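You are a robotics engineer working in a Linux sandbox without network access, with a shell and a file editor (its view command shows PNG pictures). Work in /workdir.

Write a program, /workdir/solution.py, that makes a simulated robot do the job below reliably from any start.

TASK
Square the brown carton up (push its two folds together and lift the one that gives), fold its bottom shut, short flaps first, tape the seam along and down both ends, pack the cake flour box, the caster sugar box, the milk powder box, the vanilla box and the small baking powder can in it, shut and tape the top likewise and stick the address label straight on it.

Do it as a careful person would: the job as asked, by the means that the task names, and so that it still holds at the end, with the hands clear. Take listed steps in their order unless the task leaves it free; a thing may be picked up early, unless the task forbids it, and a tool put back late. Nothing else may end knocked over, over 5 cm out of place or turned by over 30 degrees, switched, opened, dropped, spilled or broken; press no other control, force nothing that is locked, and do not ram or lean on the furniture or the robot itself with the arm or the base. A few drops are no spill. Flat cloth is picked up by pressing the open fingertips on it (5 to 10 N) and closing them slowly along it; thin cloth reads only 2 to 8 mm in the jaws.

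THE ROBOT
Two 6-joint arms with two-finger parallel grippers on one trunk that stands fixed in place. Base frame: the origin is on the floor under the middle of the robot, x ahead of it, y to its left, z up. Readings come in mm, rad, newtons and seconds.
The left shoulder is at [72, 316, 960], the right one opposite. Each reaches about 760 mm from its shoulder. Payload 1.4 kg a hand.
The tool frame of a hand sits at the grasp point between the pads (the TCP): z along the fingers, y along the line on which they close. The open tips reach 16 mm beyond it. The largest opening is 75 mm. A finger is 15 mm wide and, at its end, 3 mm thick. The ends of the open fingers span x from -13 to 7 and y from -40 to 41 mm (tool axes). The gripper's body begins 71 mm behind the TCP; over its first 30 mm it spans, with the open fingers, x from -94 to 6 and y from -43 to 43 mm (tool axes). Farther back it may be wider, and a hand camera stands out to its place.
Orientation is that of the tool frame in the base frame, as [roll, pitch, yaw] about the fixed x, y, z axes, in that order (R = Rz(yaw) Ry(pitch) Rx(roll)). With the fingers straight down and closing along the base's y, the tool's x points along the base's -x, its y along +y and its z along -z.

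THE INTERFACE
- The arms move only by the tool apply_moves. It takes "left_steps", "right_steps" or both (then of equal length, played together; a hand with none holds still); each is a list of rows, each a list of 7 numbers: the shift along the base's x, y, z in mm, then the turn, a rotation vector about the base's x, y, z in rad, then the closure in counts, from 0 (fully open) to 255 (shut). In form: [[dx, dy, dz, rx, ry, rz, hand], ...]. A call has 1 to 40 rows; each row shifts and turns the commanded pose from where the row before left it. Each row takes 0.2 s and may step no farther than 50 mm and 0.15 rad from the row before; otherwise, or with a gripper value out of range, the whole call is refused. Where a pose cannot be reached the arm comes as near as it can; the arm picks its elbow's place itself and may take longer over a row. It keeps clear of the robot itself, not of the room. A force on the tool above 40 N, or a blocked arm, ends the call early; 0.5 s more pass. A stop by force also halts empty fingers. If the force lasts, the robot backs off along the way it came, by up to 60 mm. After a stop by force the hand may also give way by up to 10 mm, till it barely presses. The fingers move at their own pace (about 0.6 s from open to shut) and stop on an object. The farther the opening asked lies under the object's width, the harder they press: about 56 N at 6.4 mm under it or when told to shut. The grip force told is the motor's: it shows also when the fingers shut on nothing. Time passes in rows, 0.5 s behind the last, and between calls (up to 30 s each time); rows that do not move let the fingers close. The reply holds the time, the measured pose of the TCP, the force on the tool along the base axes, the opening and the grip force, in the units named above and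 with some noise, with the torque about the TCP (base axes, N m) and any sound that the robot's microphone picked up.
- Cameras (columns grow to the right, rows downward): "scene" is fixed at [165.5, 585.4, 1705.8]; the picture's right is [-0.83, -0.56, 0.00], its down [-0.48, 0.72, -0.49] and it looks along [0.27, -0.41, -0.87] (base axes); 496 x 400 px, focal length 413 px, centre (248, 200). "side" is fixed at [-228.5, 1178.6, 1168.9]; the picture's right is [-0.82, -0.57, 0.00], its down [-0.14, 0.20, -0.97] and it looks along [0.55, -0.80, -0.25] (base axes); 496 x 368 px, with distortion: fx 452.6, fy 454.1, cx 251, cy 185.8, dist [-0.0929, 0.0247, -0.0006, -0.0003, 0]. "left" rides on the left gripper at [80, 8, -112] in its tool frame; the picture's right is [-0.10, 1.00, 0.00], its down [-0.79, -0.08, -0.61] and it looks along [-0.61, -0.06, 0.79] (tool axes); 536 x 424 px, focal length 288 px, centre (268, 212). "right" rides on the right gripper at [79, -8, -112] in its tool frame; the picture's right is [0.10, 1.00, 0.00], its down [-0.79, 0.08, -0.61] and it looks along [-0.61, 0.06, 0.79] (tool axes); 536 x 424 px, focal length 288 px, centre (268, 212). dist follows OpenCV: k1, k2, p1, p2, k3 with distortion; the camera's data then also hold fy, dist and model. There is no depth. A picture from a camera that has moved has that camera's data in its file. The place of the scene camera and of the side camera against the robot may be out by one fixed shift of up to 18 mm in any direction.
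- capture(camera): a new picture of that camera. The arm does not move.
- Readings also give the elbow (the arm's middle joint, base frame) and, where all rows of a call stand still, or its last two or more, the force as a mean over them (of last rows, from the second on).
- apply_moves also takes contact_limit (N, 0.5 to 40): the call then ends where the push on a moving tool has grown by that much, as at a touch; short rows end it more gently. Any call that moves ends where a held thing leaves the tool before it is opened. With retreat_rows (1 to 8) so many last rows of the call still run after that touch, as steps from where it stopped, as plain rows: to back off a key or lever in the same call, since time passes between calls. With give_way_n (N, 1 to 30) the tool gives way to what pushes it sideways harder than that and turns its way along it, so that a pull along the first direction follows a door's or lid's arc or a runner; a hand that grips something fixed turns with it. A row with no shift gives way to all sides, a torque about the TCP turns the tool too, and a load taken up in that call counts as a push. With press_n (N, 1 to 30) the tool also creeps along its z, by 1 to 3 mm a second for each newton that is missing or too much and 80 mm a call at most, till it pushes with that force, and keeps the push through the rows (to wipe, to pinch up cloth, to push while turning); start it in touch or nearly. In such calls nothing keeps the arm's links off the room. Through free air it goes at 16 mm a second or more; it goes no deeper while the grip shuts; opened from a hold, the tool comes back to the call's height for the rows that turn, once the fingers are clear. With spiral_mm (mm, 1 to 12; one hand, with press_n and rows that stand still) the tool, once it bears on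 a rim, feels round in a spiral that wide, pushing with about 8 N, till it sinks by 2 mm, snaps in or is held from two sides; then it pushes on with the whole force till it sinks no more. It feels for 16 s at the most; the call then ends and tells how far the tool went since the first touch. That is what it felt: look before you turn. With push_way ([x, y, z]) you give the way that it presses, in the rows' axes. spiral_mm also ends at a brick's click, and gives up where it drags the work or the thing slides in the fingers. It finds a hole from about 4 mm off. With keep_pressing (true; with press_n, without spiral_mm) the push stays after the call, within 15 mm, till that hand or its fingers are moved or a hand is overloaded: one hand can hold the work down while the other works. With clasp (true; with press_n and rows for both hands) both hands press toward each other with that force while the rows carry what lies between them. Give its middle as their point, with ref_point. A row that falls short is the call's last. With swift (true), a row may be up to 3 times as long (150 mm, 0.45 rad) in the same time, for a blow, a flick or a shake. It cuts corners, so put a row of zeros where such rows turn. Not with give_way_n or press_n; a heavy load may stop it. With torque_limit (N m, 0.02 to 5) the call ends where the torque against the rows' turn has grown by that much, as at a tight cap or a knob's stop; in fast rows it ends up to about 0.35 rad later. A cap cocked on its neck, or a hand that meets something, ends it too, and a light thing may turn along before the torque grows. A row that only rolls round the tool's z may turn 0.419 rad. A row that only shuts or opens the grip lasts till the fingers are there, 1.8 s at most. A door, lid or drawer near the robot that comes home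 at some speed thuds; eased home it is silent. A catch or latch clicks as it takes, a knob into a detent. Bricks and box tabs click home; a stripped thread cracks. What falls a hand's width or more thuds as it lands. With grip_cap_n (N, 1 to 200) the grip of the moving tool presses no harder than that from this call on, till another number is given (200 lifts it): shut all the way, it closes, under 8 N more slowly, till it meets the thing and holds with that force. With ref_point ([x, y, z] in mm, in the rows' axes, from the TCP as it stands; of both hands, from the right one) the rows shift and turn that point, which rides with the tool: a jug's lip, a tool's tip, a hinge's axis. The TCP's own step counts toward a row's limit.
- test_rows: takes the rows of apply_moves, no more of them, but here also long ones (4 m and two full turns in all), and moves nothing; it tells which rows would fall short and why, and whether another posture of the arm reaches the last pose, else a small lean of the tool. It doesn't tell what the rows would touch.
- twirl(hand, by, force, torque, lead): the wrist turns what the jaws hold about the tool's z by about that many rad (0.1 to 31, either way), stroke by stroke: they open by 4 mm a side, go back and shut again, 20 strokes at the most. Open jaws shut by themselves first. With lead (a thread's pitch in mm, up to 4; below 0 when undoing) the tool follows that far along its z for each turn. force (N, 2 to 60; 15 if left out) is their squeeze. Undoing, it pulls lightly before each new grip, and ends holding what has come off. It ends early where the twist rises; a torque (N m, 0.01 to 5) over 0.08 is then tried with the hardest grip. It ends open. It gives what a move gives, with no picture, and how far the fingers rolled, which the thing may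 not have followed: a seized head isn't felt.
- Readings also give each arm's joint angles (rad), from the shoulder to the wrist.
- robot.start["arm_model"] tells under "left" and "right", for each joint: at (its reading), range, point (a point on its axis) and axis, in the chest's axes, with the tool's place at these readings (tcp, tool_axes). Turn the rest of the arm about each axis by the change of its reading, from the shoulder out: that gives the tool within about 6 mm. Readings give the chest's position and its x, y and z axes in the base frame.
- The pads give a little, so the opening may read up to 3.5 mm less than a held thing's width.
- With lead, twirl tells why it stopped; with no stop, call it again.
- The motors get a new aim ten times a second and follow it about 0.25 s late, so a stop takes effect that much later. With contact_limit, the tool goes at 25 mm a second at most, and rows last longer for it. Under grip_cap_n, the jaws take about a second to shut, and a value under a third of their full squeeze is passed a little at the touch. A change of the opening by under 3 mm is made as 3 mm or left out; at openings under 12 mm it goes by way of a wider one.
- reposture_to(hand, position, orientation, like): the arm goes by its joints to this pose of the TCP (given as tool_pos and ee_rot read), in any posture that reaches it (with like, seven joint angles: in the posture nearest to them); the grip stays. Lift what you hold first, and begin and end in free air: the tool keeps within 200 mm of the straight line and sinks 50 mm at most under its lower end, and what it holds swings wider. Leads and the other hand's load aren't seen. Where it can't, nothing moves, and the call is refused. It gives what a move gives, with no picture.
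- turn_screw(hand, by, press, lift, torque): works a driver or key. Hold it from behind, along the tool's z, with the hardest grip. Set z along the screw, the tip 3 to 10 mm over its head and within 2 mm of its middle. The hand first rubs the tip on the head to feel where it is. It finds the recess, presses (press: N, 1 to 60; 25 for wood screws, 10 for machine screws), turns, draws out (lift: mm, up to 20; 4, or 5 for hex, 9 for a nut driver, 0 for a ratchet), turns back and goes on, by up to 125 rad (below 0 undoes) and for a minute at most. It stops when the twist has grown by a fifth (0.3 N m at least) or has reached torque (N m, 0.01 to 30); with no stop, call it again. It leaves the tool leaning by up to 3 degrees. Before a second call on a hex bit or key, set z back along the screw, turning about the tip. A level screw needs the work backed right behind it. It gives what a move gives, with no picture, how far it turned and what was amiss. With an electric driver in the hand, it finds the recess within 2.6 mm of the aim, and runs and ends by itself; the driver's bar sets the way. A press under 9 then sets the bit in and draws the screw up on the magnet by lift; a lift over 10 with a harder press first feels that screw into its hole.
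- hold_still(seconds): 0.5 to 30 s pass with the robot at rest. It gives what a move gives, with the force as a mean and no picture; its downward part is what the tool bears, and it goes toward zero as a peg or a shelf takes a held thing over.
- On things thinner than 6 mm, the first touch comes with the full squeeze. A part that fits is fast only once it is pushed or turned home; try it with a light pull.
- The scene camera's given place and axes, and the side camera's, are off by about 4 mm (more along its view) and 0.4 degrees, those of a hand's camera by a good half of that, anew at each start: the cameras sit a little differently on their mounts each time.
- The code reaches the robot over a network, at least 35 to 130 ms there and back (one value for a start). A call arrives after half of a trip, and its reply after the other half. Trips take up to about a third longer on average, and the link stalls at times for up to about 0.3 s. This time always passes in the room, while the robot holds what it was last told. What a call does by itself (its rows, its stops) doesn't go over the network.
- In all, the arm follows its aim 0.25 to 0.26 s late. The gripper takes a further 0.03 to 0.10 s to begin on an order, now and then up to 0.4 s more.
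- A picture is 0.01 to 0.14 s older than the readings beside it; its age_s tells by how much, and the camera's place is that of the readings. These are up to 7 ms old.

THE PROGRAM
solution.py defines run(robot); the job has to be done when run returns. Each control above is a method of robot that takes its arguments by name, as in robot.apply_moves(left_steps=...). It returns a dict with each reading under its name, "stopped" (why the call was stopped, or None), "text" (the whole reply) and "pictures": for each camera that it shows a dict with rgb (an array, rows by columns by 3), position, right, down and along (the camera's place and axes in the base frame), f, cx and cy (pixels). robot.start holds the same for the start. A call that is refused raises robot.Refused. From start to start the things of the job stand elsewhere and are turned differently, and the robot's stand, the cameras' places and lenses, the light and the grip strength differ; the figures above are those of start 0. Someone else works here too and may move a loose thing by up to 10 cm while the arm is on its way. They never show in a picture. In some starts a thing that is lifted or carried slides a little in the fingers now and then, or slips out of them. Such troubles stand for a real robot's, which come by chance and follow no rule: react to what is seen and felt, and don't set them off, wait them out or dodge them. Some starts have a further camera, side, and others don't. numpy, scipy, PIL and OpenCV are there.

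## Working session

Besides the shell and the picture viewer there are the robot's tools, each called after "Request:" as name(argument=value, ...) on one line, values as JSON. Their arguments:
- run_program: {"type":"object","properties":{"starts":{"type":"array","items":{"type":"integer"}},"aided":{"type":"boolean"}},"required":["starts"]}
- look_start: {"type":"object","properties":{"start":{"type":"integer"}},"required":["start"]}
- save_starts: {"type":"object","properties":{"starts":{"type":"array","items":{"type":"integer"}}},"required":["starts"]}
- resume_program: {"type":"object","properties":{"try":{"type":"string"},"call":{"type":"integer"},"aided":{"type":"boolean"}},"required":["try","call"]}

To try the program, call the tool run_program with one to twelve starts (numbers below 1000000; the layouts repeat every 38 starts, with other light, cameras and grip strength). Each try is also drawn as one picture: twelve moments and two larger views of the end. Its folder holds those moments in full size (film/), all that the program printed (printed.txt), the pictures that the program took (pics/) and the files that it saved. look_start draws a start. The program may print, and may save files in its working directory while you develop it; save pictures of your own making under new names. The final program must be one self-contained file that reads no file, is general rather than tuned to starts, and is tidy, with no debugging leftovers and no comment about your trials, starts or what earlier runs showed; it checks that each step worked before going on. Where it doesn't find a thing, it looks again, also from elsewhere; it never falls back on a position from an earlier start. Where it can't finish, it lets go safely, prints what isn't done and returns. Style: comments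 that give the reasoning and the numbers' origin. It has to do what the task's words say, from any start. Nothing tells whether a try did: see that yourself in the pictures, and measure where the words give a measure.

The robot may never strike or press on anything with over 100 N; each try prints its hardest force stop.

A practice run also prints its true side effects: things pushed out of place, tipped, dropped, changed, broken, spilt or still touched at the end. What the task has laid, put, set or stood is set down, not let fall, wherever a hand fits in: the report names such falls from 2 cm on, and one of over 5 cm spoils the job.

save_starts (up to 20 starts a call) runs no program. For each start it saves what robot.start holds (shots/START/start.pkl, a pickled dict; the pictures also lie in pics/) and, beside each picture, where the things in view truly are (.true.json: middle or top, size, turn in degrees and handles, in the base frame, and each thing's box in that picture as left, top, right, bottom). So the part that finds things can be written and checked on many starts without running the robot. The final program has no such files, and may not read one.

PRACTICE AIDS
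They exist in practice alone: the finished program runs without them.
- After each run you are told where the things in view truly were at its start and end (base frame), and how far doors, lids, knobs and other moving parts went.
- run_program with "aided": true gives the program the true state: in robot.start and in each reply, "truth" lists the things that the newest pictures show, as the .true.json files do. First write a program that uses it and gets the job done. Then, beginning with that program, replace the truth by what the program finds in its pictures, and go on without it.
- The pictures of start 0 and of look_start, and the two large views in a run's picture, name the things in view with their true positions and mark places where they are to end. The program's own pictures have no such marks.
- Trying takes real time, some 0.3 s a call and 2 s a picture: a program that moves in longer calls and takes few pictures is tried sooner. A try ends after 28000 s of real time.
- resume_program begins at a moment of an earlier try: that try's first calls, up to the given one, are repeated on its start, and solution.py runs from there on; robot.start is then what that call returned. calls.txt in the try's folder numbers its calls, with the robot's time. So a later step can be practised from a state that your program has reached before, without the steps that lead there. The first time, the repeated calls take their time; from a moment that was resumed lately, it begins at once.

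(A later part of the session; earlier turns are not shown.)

```bash
cd /workdir && wc -l src/*.py && cat src/g_job.py
```

```text
   216 src/a_base.py
   310 src/b_robot.py
   128 src/b_room.py
   190 src/c_calib.py
   256 src/c_sight.py
   116 src/d_carton.py
    47 src/e_things.py
   103 src/f_poses.py
   276 src/g_job.py
   273 src/h_erect.py
   192 src/i_shut.py
   269 src/j_tape.py
   202 src/k_move.py
   243 src/l_pack.py
   172 src/m_label.py
    59 src/z_run.py
  3052 total
# ----------------------------------------------------------------------------------------------
# The job's footing: what is known of the things, where to look from, and where the work is easiest.
# ----------------------------------------------------------------------------------------------
CARTON, TAPE_GUN, ADDRESS, LABEL_FEEDER = "carton", "tape gun", "address label", "label feeder"
PARKED = {hand: (vec(330, 470 * s, 990), pointing(20, 10 * s)) for hand, s in SIDE.items()}
EASY = 10.0      # a margin (see Job.ease) that leaves nothing to wish for
ENOUGH = 3.0     # and one that will do
HEADINGS = range(95, 131, 5)    # of the seam: the right hand's gun needs its right end turned from the robot
# Changes to a viewpoint that is out of reach: swing round the target, height (degrees), distance, roll.
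VIEW_CHANGES = sorted(product((0, 15, -15, 35, -35), (0, 10, -10, 20), (0, -50, 60, -110), (0, 30, -30)),
                      key=lambda c: abs(c[0]) + abs(c[1]) + abs(c[2]) / 5 + abs(c[3]) / 3)


class Work:
    """Key poses of a piece of work, as stages {hand: pose}, for each of its choices; earlier ones are preferred.

    A stage may name the carton as it then stands, for the hands' bodies to clear. touches names what the fingers may touch.
    slack is added to the joints' margin where that is not the point.
    """

    def __init__(self, stages, *choices, touches=(), width=8.0, enough=EASY, slack=0.0):
        self.stages, self.choices = stages, list(product(*choices))
        self.touches, self.width, self.enough, self.slack = touches, width, enough, slack


class Job(Robot):
    def __init__(self, link):
        super().__init__(link)
        self.things = {}
        self.table_edge = None
        self.gun_home = None     # where the tape gun lay when it was first touched
        self.gun_rest = None     # and where it lies between the strips
        self.packed = []
        self.doubted = None      # the thing that the last close look did not bear out
        self.hold = None         # the pose of what the right hand holds, in its tool axes

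    carton = property(lambda self: self.things[CARTON])

    def note(self, name, thing):
        self.things[name], self.room.things[name] = thing, thing.boxes()

    def forget(self, name):
        del self.room.things[name]
        return self.things.pop(name)

    def under_hand(self, hand, thing, hold):
        """Where a thing that has just left the hand is to be looked for."""
        p, R = self.arm[hand].pose()
        return thing.at(vec(*(p + R @ hold[0])[:2], thing.p[2]), rot(Z, azimuth(R @ hold[1][:, 0])))

    @staticmethod
    def bearing(hand, target):
        """From this side a hand looks at a target most easily."""
        return azimuth(vec(60, 300 * SIDE[hand], 0) - target) + 14

    def viewpoint(self, hand, target, swing, far, height, others):
        """A free pose that has the target 20 degrees off the fingers, in the middle of the picture's clear part."""
        for more_swing, higher, farther, roll in VIEW_CHANGES:
            way = rot(Z, self.bearing(hand, target) + swing + more_swing) @ vec(cosd(height + higher), 0, sind(height + higher))
            pose = with_point(target + (far + farther) * way, frame(-way, x=-Z) @ rot(Z, roll) @ rot(Y, 20),
                              vec(80, 8 * SIDE[hand], -112))
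            if self.arm[hand].room(pose) > 0.08:
                if self.room.clearance(arm_balls(hand, joints_for(hand, *pose)[0], 0), others) > 35:
                    return pose
        raise Trouble(f"the {hand} camera finds no place to look from")

    def pictures(self, target, hands, swing=0.0, far=400.0, height=45.0):
        goals = {hand: PARKED[hand] for hand in SIDE if self.arm[hand].held is None}
        others = None
        for hand in hands:
            goals[hand] = self.viewpoint(hand, target, swing, far, height, others)
            others = self.arm[hand].balls(joints_for(hand, *goals[hand])[0])
        self.travel(goals)
        # Shut jaws hide the least; they are shut only here, where nothing can get between them.
        self.grip({hand: SHUT for hand in hands}, wait=4 if any(self.arm[hand].width > 3 for hand in hands) else 1)
        return [self.look(hand) for hand in hands]

    def locate(self, name, *guesses, hands=SIDE, sides=1):
        """Find a thing where it is expected; failing that, in any of the guessed states round there, from more sides."""
        guesses = guesses or (self.things[name],)
        self.note(name, guesses[0])
        hands, others, views = [hand for hand in hands if self.arm[hand].held is None], bulk_of(self.things, name), []
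        for side, (swing, far) in enumerate(((0, 400), (-35, 480), (35, 480)), 1):
            views += self.pictures(guesses[0].p + 20 * Z, hands, swing, far)
            if side < sides:
                continue
            fits = [found(guesses[0], views, others, grid(36, 36, 6), range(-12, 13, 3))]
            # A thing that has been moved farther may still seem to fit nearby, by some of its edges.
            if fits[0][1] < SURE or side > 1 or self.doubted is not None:
                fits += [found(guess, views, others, grid(130, 130, 8), range(-48, 49, 4)) for guess in guesses]
            thing, sure = max(fits, key=lambda fit: fit[1])
            if sure >= (SURE if side == 1 else thing.faintest):
                self.note(name, thing)
                return thing
        raise Trouble(f"the {name} is not to be seen")

    def locate_with(self, neighbours, name, *guesses, hands):
        """A thing that is found elsewhere may have been moved with all that stands by it."""
        before = self.things[name]
        if np.linalg.norm(self.locate(name, *guesses, hands=hands).p - before.p) > 15:
            for other in neighbours:
                with suppress(Trouble):
                    self.locate(other, hands=hands)
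        return self.things[name]

    def confirm(self, name, *hands):
        """A last look from close by: someone may have moved the thing while the hands were on their way.

        Such a look shows little, so it is not repeated if one from afar has since found the thing at the same place.
        """
        thing, doubted, self.doubted = self.things[name], self.doubted, None
        if doubted is None or distance(doubted.pose, thing.pose) > 12:
            if not stays(thing, [self.look(hand) for hand in hands], bulk_of(self.things, name)):
                self.doubted = thing
                raise Trouble(f"the {name} is not where it was")

    def approach(self, goals, name=CARTON, still=()):
        """Go to the poses from which a step begins; an idle hand keeps out of the way."""
        self.travel({**PARKED, **goals})
        hands = [hand for hand in goals if hand not in still]
        self.settle(*hands, tries=2)
        self.confirm(name, *hands)

    def bring(self, hand, goal):
        """Take what a hand holds to goal(carton). If the carton has been moved meanwhile, the other hand looks for it."""
        try:
            self.approach({hand: goal(self.carton)})
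        except Trouble:
            if self.doubted is not self.carton:
                raise
            self.travel({hand: PARKED[hand]})
            self.approach({hand: goal(self.locate(CARTON))})

    def ease(self, stages, touches=(), width=8.0, floor=-np.inf, slack=0.0):
        """The least margin at these stages: in mm to the things, and in hundredths of a radian to the joints' ends."""
        postures = [{hand: joints_for(hand, *stage[hand][:2], self.arm[hand].offset) for hand in SIDE if hand in stage}
                    for stage in stages]
        least = slack + min(100 * room for posture in postures for _, room in posture.values())
        boxes = self.room.boxes((CARTON, *touches))
        for stage, posture in zip(stages, postures):
            if least <= floor:
                break
            arms = [arm_balls(hand, q, width) for hand, (q, _) in posture.items()]
            balls = np.vstack(arms)
            least = min(least, gaps(balls, boxes).min())
            if len(arms) == 2:
                least = min(least, apartness(*arms) - 20)    # the robot itself keeps its arms some 20 mm apart
            if CARTON in stage:
                # The balls enclose the bodies generously, and a flap gives way.
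                least = min(least, gaps(balls[balls[:, 3] > 0], stage[CARTON].boxes()).min() + 8)
        return least

    def best_choice(self, work, thing, floor=-np.inf):
        best = floor, work.choices[0]
        for choice in work.choices:
            ease = self.ease(work.stages(thing, *choice), work.touches, work.width, best[0], work.slack)
            best = max(best, (ease, choice), key=lambda pair: pair[0])
            if ease >= work.enough:
                break
        return best

    def choose(self, work, thing=None):
        ease, choice = self.best_choice(work, thing or self.carton)
        if ease < -ENOUGH:
            raise Trouble("the hands have no room for the next step")
        return choice

    def suits(self, works, carton):
        return all(self.best_choice(work, carton, 0)[0] >= ENOUGH for work in works)

    def best_place(self, works, places):
        """Of (carton, cost) pairs, the carton that leaves these works the widest margins; None if none will do."""
        best, chosen = np.exp(ENOUGH / 4), None
        for carton, cost in sorted(places, key=lambda place: place[1]):
            for work in works:
                if cost < best:
                    cost += np.exp(-min(self.best_choice(work, carton, -4 * np.log(best - cost))[0], 2 * EASY) / 4)
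            if cost < best - 1e-6:
                best, chosen = cost, carton
        return chosen

    def standing_place(self, works, later, carton, headings=HEADINGS):
        """The best place for these works, and if it can be for the later ones too.

        The erect carton is to stand all on the table, with room to turn: its corners lie 138 mm out.
        """
        places = []
        for x, y in product(range(370, 491, 12), range(-100, 181, 20)):
            gap = self.room.clearance(np.array([[x, y, TABLE + 4, 138]]), but=(CARTON, "table"))
            for heading in headings:
                inside = x - LONG / 2 * abs(cosd(heading)) - WIDE / 2 * sind(heading) - self.table_edge
                way = np.linalg.norm(carton.p[:2] - (x, y)) + 2 * abs(heading - azimuth(carton.along))
                places.append((carton.put(x, y, heading), np.exp(-gap / 8) + np.exp(-(inside + 15) / 8) + way / 3000))
        place = self.best_place([*later, *works], places) or self.best_place(works, places)
        require(place, "there is no place on the table where the arms can do the next step")
        return place

    def back_off(self, arm):
        """Let go of any flap, and leave by whichever way is the freest."""
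        if self.room.clearance(arm.balls()) < 25:
            if arm.held is None:
                self.grip({arm.hand: jaws(arm.width + 20 * (arm.grip == SHUT and arm.width > 1))})
            back = -arm.aim[1][:, 2]
            ways = [shifted(arm.aim, far * unit(way)) for far in (70, 40, 15) for way in (back, back + Z, Z)]
            self.lead(arm.hand, max(ways, key=lambda pose: min(self.room.clearance(arm.balls(joints_for(arm.hand, *pose)[0])),
                                                               1000 * arm.room(pose))), speed=60, wait=1)
        if arm.astray:
            self.restate(arm)

    def withdraw(self):
        """Get both hands free. A move that is cut short on the way is no reason to leave out the others."""
        for move in (self.relax, *(lambda arm=arm: self.back_off(arm) for arm in self.arm.values())):
            for _ in range(2):
                with suppress(Trouble):
                    move()
                    break

    def attempt(self, what, step, look_again=None, done=lambda: False, tries=4):
        """Do a step, which raises Trouble unless it sees its result; after trouble, back off, look and try again.

        Unless told otherwise, it is the carton that is looked for.
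        """
        for count in range(tries + 1):
            try:
                if count:
                    self.withdraw()
                    (look_again or (lambda: self.locate(CARTON, sides=2)))()
                    if done():
                        return None
                if count < tries:
                    return step()
            except Trouble as trouble:
                print(f"While trying to {what}: {trouble}.")
        raise Trouble(f"could not {what}")


def look_round(job):
    """Calibrate the arms, and find all things on the table."""
    calibration = survey(job)
    seen_by = {hand: [view for view in calibration.views if view.hand == hand] for hand in SIDE}
    middle = [view for view in calibration.views if abs(view.p[1]) < 260]
    heights = {}

    def search(name, thing, views, shifts, turns, least=SURE):
        views, others, heights[name] = list(views), bulk_of(job.things, name), thing.p[2]
        for swing in (0, -40, 40, None):
            guess, sure = found(thing, views, others, shifts, turns)
            if sure >= least:
                return job.note(name, guess)
            require(swing is not None, f"the {name} is not to be seen")
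            views += job.pictures(guess.p if swing else thing.p, [LEFT if thing.p[1] > 0 else RIGHT], swing, 480)

    search("leaflet", LEAFLET, middle, grid(160, 180, 8), range(-27, 28, 3))
    search(CARTON, flat_carton(), middle, grid(160, 200, 8), range(-36, 37, 3))
    search("board", BOARD, seen_by[RIGHT], grid(130, 130, 8), range(-24, 25, 3), 0.38)
    for name in (FLOUR, SUGAR, MILK, VANILLA):
        search(name, GOODS[name], seen_by[LEFT], grid(260, 260, 8), range(0, 180, 10))
    calibration.refine(job.things, heights)
    for arm in job.arm.values():
        arm.aim = arm.pose()
    for name, thing in job.things.items():
        job.note(name, thing)
    search(CAN, GOODS[CAN], seen_by[LEFT], grid(260, 260, 4), [0])
    search("tray", TRAY, seen_by[LEFT], grid(170, 170, 8), range(0, 180, 4))
    board = job.things["board"]
    for name, thing in ((TAPE_GUN, GUN), (ADDRESS, LABEL), (LABEL_FEEDER, FEEDER)):
        search(name, thing.at(vec(*board.p[:2], thing.p[2]), board.R), seen_by[RIGHT], grid(130, 130, 6), range(-12, 13, 3))

    # The table reaches at least as far as the things on it do, but for a corner that may overhang.
    nearest = min(box.corners()[:, 0].min() for name in (CARTON, "board", "tray") for box in job.things[name].boxes()) + 20
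    target = vec(nearest - 50, 0, TABLE)
    views = job.pictures(target, [LEFT], -70, 460) + job.pictures(target, [RIGHT], 42, 460)
    # What shows nearer than 170 mm is the robot's own beam.
    places = np.outer(np.linspace(max(nearest - 150, 170), max(nearest + 10, 170), 41) - TABLE_EDGE.p[0], X)
    edge, sure = found(TABLE_EDGE, views, bulk_of(job.things, None), places, (-2, 0, 2))
    job.table_edge = edge.p[0] if sure >= SURE else nearest
```

```bash
cd /workdir && cat src/i_shut.py
```

```text
# ----------------------------------------------------------------------------------------------
# Folding an end shut. Each flap is creased beyond its place and held, since it springs back.
# ----------------------------------------------------------------------------------------------
SHORT_TILTS = {LEFT: (22, 10, 34), RIGHT: (26, 36, 46)}
FLAT_ENOUGH = 84    # a long flap jams against the side of a short one that stands up more than this


def backstop(carton, hand, tilt, gap):
    """The fingertip on its end wall, just under the crease."""
    return short_flap_push(carton, hand, 0, tilt, gap, -14)


def short_flap_work(hand):
    def stages(carton, tilt):
        before = short_flap_push(carton, hand, min(carton.flaps[UP, hand], 0), tilt, 20, 61)
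        pushes = [short_flap_push(carton, hand, angle, tilt) for angle in (45, 90, 120, 160)]
        return [{hand: pose} for pose in (before, backstop(carton, hand, tilt, 15), *pushes)]

    return Work(stages, SHORT_TILTS[hand])


SHORT_FLAP = {hand: short_flap_work(hand) for hand in SIDE}


def ready_for_short_flaps(job):
    arrange(job, SHORT_FLAP.values(), shutting(job))
    for arm in job.arm.values():
        arm.grip, arm.touch = SHUT, TIP
    return job.carton, {hand: job.choose(SHORT_FLAP[hand])[0] for hand in SIDE}


def bend_short_flap(job, hand):
    """A fresh crease takes 3 N, and less than 1 N slides the carton: the other hand backs it.

    The flap is pushed down a little as well, or the two pushes would tip the carton.
    """
    (carton, tilts), other = ready_for_short_flaps(job), OTHER[hand]
    first, inward = carton.flaps[UP, hand], -SIDE[hand] * carton.along

    def stage(angle, gap=0.0, force=0.0):
        return {hand: (*short_flap_push(carton, hand, angle, tilts[hand], gap, 61), force * (inward - 0.25 * Z)),
                other: (*backstop(carton, other, tilts[other], gap), -0.9 * force * inward)}

    job.approach({either: pose[:2] for either, pose in stage(first, 24).items()})
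    job.lead_both(stage(first, -2), speed=70, wait=1)
    angles = first + vec(0.035, 0.07, 0.19, 0.33, 0.53, 0.76, 1) * (92 - first)
    job.lead_both(*(stage(angle, -2, force) for angle, force in zip(angles, (2, 4.5, 5, 5, 3.5, 1.5, 0))), speed=50, wait=5)
    job.lead_both(stage(60), stage(35, 6), stage(25, 30), speed=90)
    job.locate(CARTON, carton.folded(**{hand: 42}))
    require(bent(job.carton, hand), "the flap did not keep its crease")


def bent(carton, hand):
    return carton.flaps[UP, hand] > 15


def fold_short_flaps(job, deep):
    """Once both are bent they are pushed on together, so that the pushes cancel."""
    carton, tilts = ready_for_short_flaps(job)

    def stage(angles, gap=0.0):
        return {hand: short_flap_push(carton, hand, angle, tilts[hand], gap)
                for hand, angle in zip(SIDE, np.broadcast_to(angles, 2))}

    first = [carton.flaps[UP, hand] for hand in SIDE]
    job.approach(stage(first, 22))
    job.lead_both(*map(stage, np.linspace(first, [deep, deep], 8)), speed=90, wait=2)
    job.pause(CREEP)
    rest = 0.55 * deep
    job.lead_both(*map(stage, np.linspace(deep, rest - 10, 5)[1:]), stage(rest - 10, 30), speed=90)
    carton = job.locate(CARTON, carton.folded(left=rest, right=rest))
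    require(min(carton.flaps[UP, hand] for hand in SIDE) > 35, "a short flap is not folded")


def end_pinch(carton, wall, angle):
    """The left jaws round a long flap's end: turned about the seam, they bend it without pushing the carton."""
    return flap_pinch(carton, wall, angle, 76 if wall == NEAR else 79, 98, 55)


# The far flap cannot go as far as the near one, for the hand would meet that.
CREASED_TO = {NEAR: (74, 70, 66), FAR: (54, 50, 46)}


def creasing(wall):
    def stages(carton, most):
        first = carton.flaps[UP, wall]
        return [{LEFT: backed(end_pinch(carton, wall, angle), by)}
                for angle, by in ((first, 50), (first, 0), (0.6 * most, 50), (0.5 * most, 0), (most, 0))]

    return Work(stages, CREASED_TO[wall])


CREASE = {wall: creasing(wall) for wall in (NEAR, FAR)}


def short_flap_hold(carton, twist, lean, height):
    """The right hand's sloping side across both short flaps, out of the near flap's way."""
    return sole_down(carton.top + 31 * carton.away + height * Z, rot(Z, twist) @ carton.away, lean)


HOLD_SHORT_FLAPS = Work(lambda carton, lean, twist: [{RIGHT: short_flap_hold(carton, twist, lean, up)} for up in (-6, 80)],
                        (10, 15), (88, 80, 96))


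def crease(job, wall):
    flaps = job.carton.flaps
    # Over the goods the short flaps cannot be creased enough to stay down: the right hand holds them.
    hold = max(flaps[UP, NEAR], flaps[UP, FAR]) < 20 and min(flaps[UP, hand] for hand in SIDE) < FLAT_ENOUGH
    arrange(job, [CREASE[wall]] + [HOLD_SHORT_FLAPS] * int(hold), [CREASE[FAR], FLATTEN, *TAPING])
    carton, arm, (most,) = job.carton, job.arm[LEFT], job.choose(CREASE[wall])
    first, rest = carton.flaps[UP, wall], 0.58 * most
    goals = {LEFT: backed(end_pinch(carton, wall, first), 48)}
    if hold:
        lean, twist = job.choose(HOLD_SHORT_FLAPS)
        job.arm[RIGHT].grip, job.arm[RIGHT].touch = SHUT, SOLE
        job.approach({RIGHT: short_flap_hold(carton, twist, lean, 62)})
        job.lead(RIGHT, short_flap_hold(carton, twist, lean, 35), (*short_flap_hold(carton, twist, lean, -6), -4 * Z),
                 speed=60, wait=1)
        job.note(CARTON, carton.folded(left=90, right=90))
        goals[RIGHT] = job.arm[RIGHT].aim
    arm.grip, arm.touch = jaws(32), 0 * Z
    job.approach(goals, still=(RIGHT,))
    job.lead(LEFT, end_pinch(carton, wall, first), speed=70, wait=1)
    job.grip({LEFT: SHUT}, wait=5)
    require(1 < arm.width < 6, "the fingers missed the flap")
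    # Pressing down with 5 N keeps the carton on the table.
    angles = np.linspace(first, most, 9)
    job.lead(LEFT, *((*end_pinch(carton, wall, angle), -5 * Z) for angle in angles[:5]), speed=60, wait=int(hold))
    if hold:
        job.lead(RIGHT, (*short_flap_hold(carton, twist, lean, 10), 0 * Z), short_flap_hold(carton, twist, lean, 80), speed=100)
        job.travel({RIGHT: PARKED[RIGHT]})
    job.lead(LEFT, *(end_pinch(carton, wall, angle) for angle in angles[5:]), speed=60, wait=1)
    job.pause(CREEP / 2)
    job.lead(LEFT, end_pinch(carton, wall, (most + rest) / 2), (*end_pinch(carton, wall, rest), 0 * Z), speed=70)
    job.grip({LEFT: jaws(30)}, wait=3)
    job.lead(LEFT, backed(end_pinch(carton, wall, rest), 50))
    job.locate(CARTON, job.carton.folded(**{wall: 0.5 * most}))
    require(creased(job.carton, wall), "the flap did not keep its crease")


def creased(carton, wall):
    """Pressed from above, two flaps that both stand steeper than some 30 degrees lock under the hand."""
    return carton.flaps[UP, wall] > (33 if wall == NEAR else 16)


def long_flap_press(carton, twist, height, aside=0.0):
    """The left hand's sloping side across the edges of both long flaps."""
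    return sole_down(carton.top + 55 * carton.along + aside * carton.away + height * Z, rot(Z, twist) @ carton.away, 15)


FLATTEN = Work(lambda carton, twist: [{LEFT: long_flap_press(carton, twist, height)} for height in (0, 90)], (15, 5, 25))


def flatten(job):
    """Press both long flaps right down, so that they spring back no farther than the jaws can span."""
    arrange(job, [FLATTEN], TAPING)
    carton, arm, (twist,) = job.carton, job.arm[LEFT], job.choose(FLATTEN)
    near, far = carton.flaps[UP, NEAR], carton.flaps[UP, FAR]
    first, second = FLAP * cosd(min(near, far)), FLAP * cosd(max(near, far))
    # The hand follows the arc of the edge that it meets first; else friction would drag the carton along.
    aside = FLAP * (sind(near) - sind(far))
    arm.grip, arm.touch = SHUT, SOLE
    job.approach({LEFT: long_flap_press(carton, twist, first + 22, aside)})
    job.lead(LEFT, (*long_flap_press(carton, twist, first - 6, aside), -Z), speed=40, wait=1)
    job.lead(LEFT, *((*long_flap_press(carton, twist, height), -force * Z)
                     for height, force in ((second - 8, 8), (min(36, second - 16), 13), (0, 13))), speed=25, wait=1)
    job.pause(CREEP)
    job.lead(LEFT, *((*long_flap_press(carton, twist, height), -force * Z) for height, force in ((25, 3), (45, 0), (75, 0))),
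             speed=70)
    job.locate(CARTON, carton.folded(near=50, far=50, left=88, right=88))
    require(flattened(job.carton), "the long flaps stand up too far")


def flattened(carton):
    return carton.flaps[UP, NEAR] + carton.flaps[UP, FAR] > 80 and min(carton.flaps[UP, NEAR], carton.flaps[UP, FAR]) > 36


def shutting(job):
    """All that is done to an end, for which one place is best."""
    return [*SHORT_FLAP.values(), *CREASE.values(), FLATTEN, *TAPING] + [HOLD_SHORT_FLAPS] * bool(job.packed)


def fold_shut(job, deep):
    """Short flaps first, bent in to deep degrees, then the long ones."""
    for hand in SIDE:
        job.attempt("bend a short flap", lambda: bend_short_flap(job, hand), done=lambda: bent(job.carton, hand))
    job.attempt("fold the short flaps", lambda: fold_short_flaps(job, deep))
    # The near flap comes up once more, in case folding the far one has pushed it back.
    for wall in (NEAR, FAR, NEAR):
        if not creased(job.carton, wall):
            job.attempt("fold a long flap", lambda: crease(job, wall), done=lambda: creased(job.carton, wall))
    job.attempt("press the long flaps down", lambda: flatten(job), done=lambda: flattened(job.carton))
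```

```bash
cd /workdir && cat src/j_tape.py src/f_poses.py
```

```text
# ----------------------------------------------------------------------------------------------
# Taping. The left hand holds the carton while the gun comes up the right end and along the seam.
# The left end is out of the gun's reach, so the carton is turned round for a second strip.
# ----------------------------------------------------------------------------------------------
GUN_WEIGHT = 4.3    # N, as the arm reads it; it acts 10 mm ahead of the gun's middle
GUN_BALLS = np.vstack([rod(HANDLE - 62 * X, HANDLE + 58 * X, 16, 6), rod(ROLL, ROLL, 60, 1),
                       rod((100, -30, 0), (100, -30, 0), 32, 1), rod(ROLLER - 16 * Z, ROLLER + 16 * Z, 14, 3)])
GUN_JAWS = 50


def has_gun(arm):
    """Its handle reads 22 mm."""
    return 18 < arm.width < 25


def grip_gun(job, grasp):
    arm = job.arm[RIGHT]
    arm.grip = jaws(GUN_JAWS)
    job.approach({RIGHT: shifted(grasp, 70 * Z)}, TAPE_GUN)
    job.gun_home = job.gun_home or job.things[TAPE_GUN]
    job.lead(RIGHT, shifted(grasp, 30 * Z), wait=1)
    job.settle(RIGHT, tries=2)
    job.lead(RIGHT, grasp, speed=80, wait=1)
    job.grip({RIGHT: SHUT}, wait=5)
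    require(has_gun(arm), "the fingers missed the gun's handle")


def release_gun(job, gun):
    job.grip({RIGHT: jaws(GUN_JAWS)}, wait=3)
    job.arm[RIGHT].held = None
    job.shift(RIGHT, 80 * Z)
    return job.locate(TAPE_GUN, gun, hands=[RIGHT])


def gun_slide(gun, goal):
    """The gun's places on its way to the goal, turning about the roll."""
    turn, start, end = azimuth(gun.R.T @ goal.R[:, 0]), gun.p + gun.R @ ROLL, goal.p + goal.R @ ROLL
    places = [(start + share * (end - start), rot(Z, share * turn) @ gun.R) for share in np.linspace(0, 1, 7)]
    return [gun.at(roll - R @ ROLL, R) for roll, R in places]


def gun_work(grasps, *choices, enough=EASY):
    """The hand at, and over, each of the poses that grasps(gun, *choice) gives."""
    return Work(lambda *choice: [{RIGHT: shifted(grasp, height * Z)} for grasp in grasps(*choice) for height in (0, 72)],
                *choices, touches=(TAPE_GUN, "board", "table"), width=GUN_JAWS, enough=enough)


TAKING_GUN = gun_work(lambda gun: [gun_grasp(gun)])


def slide_gun(job, goal):
    """A slanted hand tips the gun a little, so it is slanted only if it cannot reach it otherwise."""
    gun = job.things[TAPE_GUN]
    slant = job.choose(gun_work(lambda start, *slant: [gun_pivot_grasp(place, *slant) for place in (start, goal)],
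                                (0, 12, -12, 22), (10, 25), enough=0), gun)
    grip_gun(job, gun_pivot_grasp(gun, *slant))
    job.lead(RIGHT, *(gun_pivot_grasp(place, *slant) for place in gun_slide(gun, goal)[1:]), speed=80, wait=2)
    require(gun_lies_at(release_gun(job, goal), goal), "the gun did not come along")


def gun_lies_at(gun, goal):
    return np.linalg.norm((gun.p - goal.p)[:2]) < 18 and abs(azimuth(gun.R.T @ goal.R[:, 0])) < 8


def move_gun(job, why, goal):
    job.attempt(why, lambda: slide_gun(job, goal()), lambda: find_gun(job), lambda: gun_lies_at(job.things[TAPE_GUN], goal()))


def gun_resting_place(job):
    """As the gun lies, the wrist cannot take it the way round that taping needs: turn it, and well out of the carton's way."""
    gun, board, places = job.things[TAPE_GUN], job.things["board"], []
    if job.gun_home is None:
        for turn, ahead, right in product(range(-30, -91, -5), range(-30, 91, 15), range(-20, 81, 10)):
            R = rot(Z, turn) @ gun.R
            goal = gun.at(gun.p + gun.R @ (ROLL + vec(ahead, -right, 0)) - R @ ROLL, R)
            way = np.vstack([carried(GUN_BALLS, *place.pose) for place in gun_slide(gun, goal)[2:]])
            overhangs = (np.abs((goal.p + R @ ROLLER - board.p) @ board.R)[:2] > (165, 135)).any()
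            if job.room.clearance(way, but=(TAPE_GUN, CARTON, "board", "table")) > 6:
                places.append((goal, (170 - ahead - right) / 400 - turn / 1000 + 0.6 * overhangs))
        job.gun_rest = job.best_place([TAKING_GUN, gun_work(lambda goal: [gun_pivot_grasp(goal)])], places)
    require(job.gun_rest, "there is no room to turn the tape gun")
    return job.gun_rest


def have_gun(job, hold):
    arm, (p, R), job.hold = job.arm[RIGHT], hold, hold
    arm.load, arm.touch, arm.held = (GUN_WEIGHT, p + R @ (10 * X)), p + R @ ROLLER, carried(GUN_BALLS, p, R)


def measure_hold(job):
    """The gun may slide or droop between the jaws. The hand's camera sees its roll, free of any error of the arm."""
    arm, (p, R) = job.arm[RIGHT], job.hold
    require(has_gun(arm), "the gun slipped out of the fingers")
    arm.held = None
    view = job.look(RIGHT)
    (view.p, view.R), view.doubt = hold_of(view, arm.pose()), ON_HAND
    for slips in ([(0, 0)], product((0, 10, 20, -10), (0, 10, 20, -10))):
        guesses = [GUN.at(rot(Y, -droop) @ p + slide * X, rot(Y, -droop) @ R) for slide, droop in slips]
        fits = [fitted(guess, (4, 1.5, 4, 1, 3, 0.3), [view], [], CLOSE_REACHES) for guess in guesses]
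        gun, views = max(fits, key=lambda fit: merit(*fit, []))
        if merit(gun, views, []) > 0.33:
            return have_gun(job, gun.pose)
    have_gun(job, job.hold)


def take_gun(job):
    if not job.suits([TAKING_GUN], find_gun(job)):
        slide_gun(job, job.gun_rest)
    gun = job.things[TAPE_GUN]
    grip_gun(job, gun_grasp(gun))
    have_gun(job, hold_of(job.forget(TAPE_GUN), gun_grasp(gun)))
    job.shift(RIGHT, 70 * Z, speed=60, wait=2)
    measure_hold(job)


def put_gun_down(job):
    job.travel({RIGHT: shifted(holding(job.gun_rest, job.hold), 70 * Z)}, wait=1)
    measure_hold(job)
    arm, pose = job.arm[RIGHT], holding(job.gun_rest, job.hold)
    job.lead(RIGHT, shifted(pose, 16 * Z), speed=80, wait=1)
    job.settle(RIGHT, tries=2)
    job.lead(RIGHT, shifted(pose, -2 * Z), speed=40, wait=1)
    arm.load = 0.0, 0 * Z
    job.lead(RIGHT, pose, speed=40, wait=1)
    release_gun(job, job.gun_rest)


def find_gun(job):
    """A gun that has slipped out lies under the hand, turned any way."""
    arm = job.arm[RIGHT]
    if arm.held is not None:
        arm.held, arm.load = None, (0.0, 0 * Z)
        job.note(TAPE_GUN, job.under_hand(RIGHT, job.gun_rest, job.hold))
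    guesses = (job.things[TAPE_GUN].changed(vec(0, 0, 0, 0, 0, turn)) for turn in (0, 90, 180, 270))
    return job.locate_with(("board", LABEL_FEEDER, ADDRESS), TAPE_GUN, *guesses, hands=[RIGHT])


STRADDLE = Work(lambda carton, lean: [{LEFT: astride(carton, height, lean)} for height in (0, 70)], (35, 42))
# The roller's way, as (along the seam, over the top, rake): to the end wall, up it, and round the corner in
# the air, since it would leap off the corner; then onto the top, along it, and up till the tape is cut.
# The tape bridges some 55 mm of card that the roller skips; this way skips 40.
TO_WALL, ON_WALL, UP_WALL = (-150, -49, -35), (-125, -49, -35), (-125, -24, -35)
STRIP_START, STRIP_END = -97, 50
ROUND_CORNER = (-128, -22, -35), (-138, -4, -30), (-132, 22, -15), (STRIP_START, 25, 5)
CUTTING = (STRIP_END, 12, 10), (STRIP_END, 46, 0), (STRIP_END - 12, 112, -20)
STRIP = Work(lambda carton: [{RIGHT: gun_grasp(gun_on(carton, *place))}
                             for place in (TO_WALL, UP_WALL, *ROUND_CORNER[2:], *CUTTING[::2])],
             touches=(TAPE_GUN,), slack=-5)    # to bear the gun, the wrist is commanded 0.05 rad beyond its place
TAPING = [STRADDLE, STRIP]


def hold_shut(job):
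    """A fingertip on each long flap, 55 mm from its crease; the jaws close as the flaps go down."""
    carton, arm, (lean,) = job.carton, job.arm[LEFT], job.choose(STRADDLE)
    rest = min((carton.flaps[UP, NEAR] + carton.flaps[UP, FAR]) / 2, 80)

    def stage(angle, force, above=0.0):
        return (*astride(carton, 55 * cosd(angle) + CARD * (sind(angle) - 1) + above, lean), -force * Z,
                jaws(2 * (FLAP - 55 * sind(angle) + CARD * cosd(angle))))

    arm.grip, arm.touch = OPEN, TOE
    job.approach({LEFT: stage(rest, 0, 34)[:2], RIGHT: job.arm[RIGHT].aim}, still=(RIGHT,))
    job.lead(LEFT, stage(rest, 0), speed=60, wait=1)
    way = [(rest + share * (90 - rest), 14 * share) for share in np.linspace(0.2, 1, 5)]
    job.lead(LEFT, *(stage(angle, force * sind(angle)) for angle, force in way), stage(90, 17), speed=30, wait=2)
    job.note(CARTON, carton.folded(near=90, far=90, left=90, right=90))
    require(arm.point(TOE)[2] < carton.top[2] + 7, "the long flaps did not go down")


def rolling(job, place, aside, inward=0.0, down=0.0):
    """The waypoint that has the roller at this place, pressing toward the left end and down."""
    return *holding(gun_on(job.carton, *place, aside), job.hold), inward * job.carton.along - down * Z


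def roller_offset(job):
    arm = job.arm[RIGHT]
    return arm.point(arm.touch) - job.carton.top


def roll_braced(job, waypoints, force, **options):
    """The left hand meets the gun's push on the end wall with a force that rises to this."""
    brace = [(*job.arm[LEFT].aim, -17 * Z - force * (k == len(waypoints)) * job.carton.along)
             for k in range(1, len(waypoints) + 1)]
    job.follow({RIGHT: waypoints, LEFT: brace}, **options)


def tape_up_wall(job):
    """The tape takes within 10 mm of the middle, and then rips off its roll audibly. Returns how far aside that was."""
    job.travel({RIGHT: rolling(job, TO_WALL, 0)[:2]}, wait=1)
    measure_hold(job)
    drift = 0.0
    for seam in (0, 0, -8, 8):
        aside, job.heard = seam - drift, ""
        job.lead(RIGHT, rolling(job, TO_WALL, aside))
        job.settle(RIGHT, tries=2)
        # It takes on a wall from 4.5 N and on the top from 3 N; the joints' friction may swallow 3 N more.
        roll_braced(job, [rolling(job, ON_WALL, aside, force) for force in (0, 7.5)], 4, speed=40, wait=2)
        job.lead(RIGHT, rolling(job, UP_WALL, aside, 7.5, -0.5), speed=40, wait=1)
        if "rip" in job.heard:
            job.catch_up([RIGHT], Z)
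            return seam
        drift = roller_offset(job) @ job.carton.away - aside
        roll_braced(job, [rolling(job, place, aside) for place in (UP_WALL, TO_WALL)], 0, speed=60)
    raise Trouble("the tape does not take on the end wall")


def tape_along_top(job, seam):
    left, right, aside, down = job.arm[LEFT], job.arm[RIGHT], seam, 8.0
    roll_braced(job, [rolling(job, place, aside) for place in ROUND_CORNER], 0, speed=60, wait=1)
    job.lead(RIGHT, rolling(job, (STRIP_START, 6, 5), aside), speed=40, wait=1)
    job.lead(RIGHT, rolling(job, (STRIP_START, 10, 5), aside, 1, down), speed=40, wait=2)
    for along in (-55, -15, STRIP_END):
        require(roller_offset(job)[2] > -4, "the roller ran off the top")
        if along == STRIP_END:
            # By now the tape holds the flaps, and the left hand is in the gun's way.
            job.lead(LEFT, (*left.aim, 0 * Z), shifted(left.aim, 40 * (Z + job.carton.along)), speed=100)
            job.travel({LEFT: PARKED[LEFT]})
        aside -= 0.7 * (roller_offset(job) @ job.carton.away - seam)
        down = np.clip(down + 0.7 * (7 - GUN_WEIGHT - right.force[2]), 6, 13)
        job.lead(RIGHT, rolling(job, (along, 10, 10), aside, 1, down), speed=60, wait=2)
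    job.lead(RIGHT, *(rolling(job, place, aside) for place in CUTTING), speed=100, wait=1)


def tape_on(views, points, across, normal):
    """For each point of a line on the card, whether there is tape: it is far less blue than the card 44 mm to either side."""
    shown = np.zeros(len(points), bool)
    for view in views:
        pixels = view.project(points[:, None] + np.outer((-14, -8, 8, 14, -48, -40, 40, 48), across))
        rgb = cv2.remap(cv2.blur(view.rgb, (3, 3)), np.float32(pixels), None, cv2.INTER_LINEAR) + 10.0
        blueness = np.log(rgb[..., 2] / rgb[..., 0])
        facing = unit(view.p - points[0]) @ normal > 0.2
        shown |= facing & view.shows(pixels).all(1) & (np.median(blueness[:, 4:], 1) - np.median(blueness[:, :4], 1) > 0.15)
    return shown


def check_strip(job):
    """The strip is to run from 40 mm down the right end to beyond the middle of the top."""
    carton, views = job.locate(CARTON), []
    corner = carton.top - (LONG / 2 + CARD) * carton.along
    for swing, along in ((45, 85), (15, 45), (70, 120)):
        views += job.pictures(corner + along * carton.along - 10 * Z, [RIGHT], swing, 420)
        on_top = tape_on(views, corner + np.outer(range(10, 131, 10), carton.along), carton.away, Z)
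        on_wall = tape_on(views, corner - np.outer(range(12, 41, 7), Z), carton.away, -carton.along)
        if on_top.all() and on_wall.all():
            break
    if on_top.mean() > 0.5:
        job.note(CARTON, carton.folded(**dict.fromkeys(WALLS, 90)).but(taped=(*carton.taped, UP)))
    require(on_top.all() and on_wall.all(), "the tape has not taken everywhere")


def tape_right_half(job, later):
    arrange(job, TAPING, later)
    take_gun(job)
    hold_shut(job)
    tape_along_top(job, tape_up_wall(job))
    put_gun_down(job)
    check_strip(job)


def tape_seam(job, later):
    def look_again():
        arm = job.arm[RIGHT]
        if arm.held is not None:
            (put_gun_down if has_gun(arm) else find_gun)(job)
        job.locate(CARTON)

    job.attempt("tape the seam", lambda: tape_right_half(job, []), look_again, tries=5)
    turn_round(job, job.standing_place(TAPING, later, job.carton))
    job.attempt("tape the seam's other half", lambda: tape_right_half(job, later), look_again, tries=5)
# ----------------------------------------------------------------------------------------------
# How the hands meet the things. The angles keep the gripper's body and camera off the flaps.
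# ----------------------------------------------------------------------------------------------
TIP = vec(-3, 0, 16)       # the middle of the shut fingers' end
TIP_CORNERS = np.array(list(product((-13, 7), (-3, 3), (16.0,))))
TOE = vec(7, 0, 16)        # the end of the fingers' straight side
SOLE = vec(-57, 0, -17)    # the middle of their sloping side, which is 110 mm long


def with_point(p, R, point=TIP):
    """The pose that puts a point of the tool at p."""
    return p - R @ point, R


def touching(p, normal, R):
    """The pose in which the shut fingers' foremost corner meets, at p, a face with this normal."""
    return with_point(p, R, TIP_CORNERS[np.argmin(TIP_CORNERS @ (normal @ R))])


def shifted(pose, by):
    return pose[0] + by, pose[1]


def backed(pose, by):
    return shifted(pose, -by * pose[1][:, 2])


def leaning(hand, along, lean, tilt):
    """Fingers down and closing along a line, their tips leant inward along it and tilted away from the robot."""
    away = cross(along, Z)
    return rot(along, -tilt) @ rot(away, -SIDE[hand] * lean) @ pointing(0, azimuth(away))


def short_flap_push(carton, hand, angle, tilt, gap=0.0, out=56.0):
    """The fingertip on a short flap, so far out from the crease; the hand rights itself as it goes into the carton."""
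    crease, way, normal = carton.flap(hand, angle)
    R = leaning(hand, carton.along, np.interp(angle, (-25, 0, 90, 150, 170), (42, 36, 24, 2, -4)),
                np.interp(angle, (45, 120), (tilt, 10)))
    return with_point(crease + out * way + (CARD + gap) * normal - 20 * carton.away, R, TIP - 3 * SIDE[hand] * Y)


def short_flap_splay(carton, hand, angle, tilt, gap=0.0):
    """The fingertip on a short flap's inner face."""
    crease, way, normal = carton.flap(hand, angle)
    R = leaning(hand, carton.along, np.interp(angle or 0, (-110, 0), (20, 2)), tilt)
    return touching(crease + 56 * way - gap * normal - 15 * (hand == RIGHT) * carton.away, -normal, R)


def flap_pinch(carton, wall, angle, lean, aside, out, bend=0.0):
    """The left jaws round a long flap, aside of its middle and so far out from its crease, leant from its left end."""
    crease, way, normal = carton.flap(wall, angle)
    inward, along = -way * cosd(bend) - normal * sind(bend), carton.R[:, 0]
    return (crease + out * way + CARD / 2 * normal + aside * along,
            frame(inward * cosd(lean) - along * sind(lean), x=along * cosd(lean) + inward * sind(lean)))


def from_the_end(hand, along, lean):
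    """Fingers closing across the seam, leant in from the hand's own end of it."""
    return frame(-Z * cosd(lean) - SIDE[hand] * along * sind(lean), x=SIDE[hand] * along)


def sole_down(p, toe_way, lean):
    """The sloping side laid level at p, the tips toward toe_way: a press 110 mm long."""
    return with_point(p, rot(toe_way, -lean) @ frame(toe_way * sind(37) - Z * cosd(37), x=toe_way), SOLE)


def astride(carton, height, lean):
    """The left fingertips to either side of the seam, 25 mm from its left end."""
    return with_point(carton.top + 85 * carton.along + height * Z, from_the_end(LEFT, carton.along, lean), TOE)


def holding(thing, hold):
    """The tool's pose when it has a thing there; hold is the thing's pose in tool axes."""
    R = thing.R @ hold[1].T
    return thing.p - R @ hold[0], R


def hold_of(thing, pose):
    return pose[1].T @ (thing.p - pose[0]), pose[1].T @ thing.R


def gun_grasp(gun):
    """The handle taken close behind the roll, where the gun droops least, with the camera toward the roller."""
    return gun.p + gun.R @ vec(-42, HANDLE[1], -6), frame(-gun.R[:, 2], x=gun.R[:, 0])


def gun_pivot_grasp(gun, cant=0, tilt=10):
    """The handle taken the other way round, as the wrist's range allows it where the gun lies."""
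    return gun.p + gun.R @ vec(-72, HANDLE[1], 0), gun.R @ rot(X, cant) @ pointing(tilt)


def gun_on(carton, along, height, rake, aside=0.0):
    """The gun with its roller's middle at this place over the seam; with a rake of 0 it points straight down."""
    ahead = -Z * cosd(rake) - carton.along * sind(rake)
    R = np.column_stack([ahead, cross(carton.R[:, 1], ahead), carton.R[:, 1]])
    return GUN.at(carton.top + along * carton.along + height * Z + aside * carton.away - R @ ROLLER, R)


def end_clasp(hand, p, along, gap, tilt):
    """One corner of a fingertip on an end wall, on the line through p. Leant by 34 degrees, the finger still holds."""
    s = SIDE[hand]
    return touching(p + s * (LONG / 2 + CARD + gap) * along, s * along,
                    rot(Z, -s * 12) @ leaning(hand, along, 34 - 12 * sind(tilt), tilt))
```

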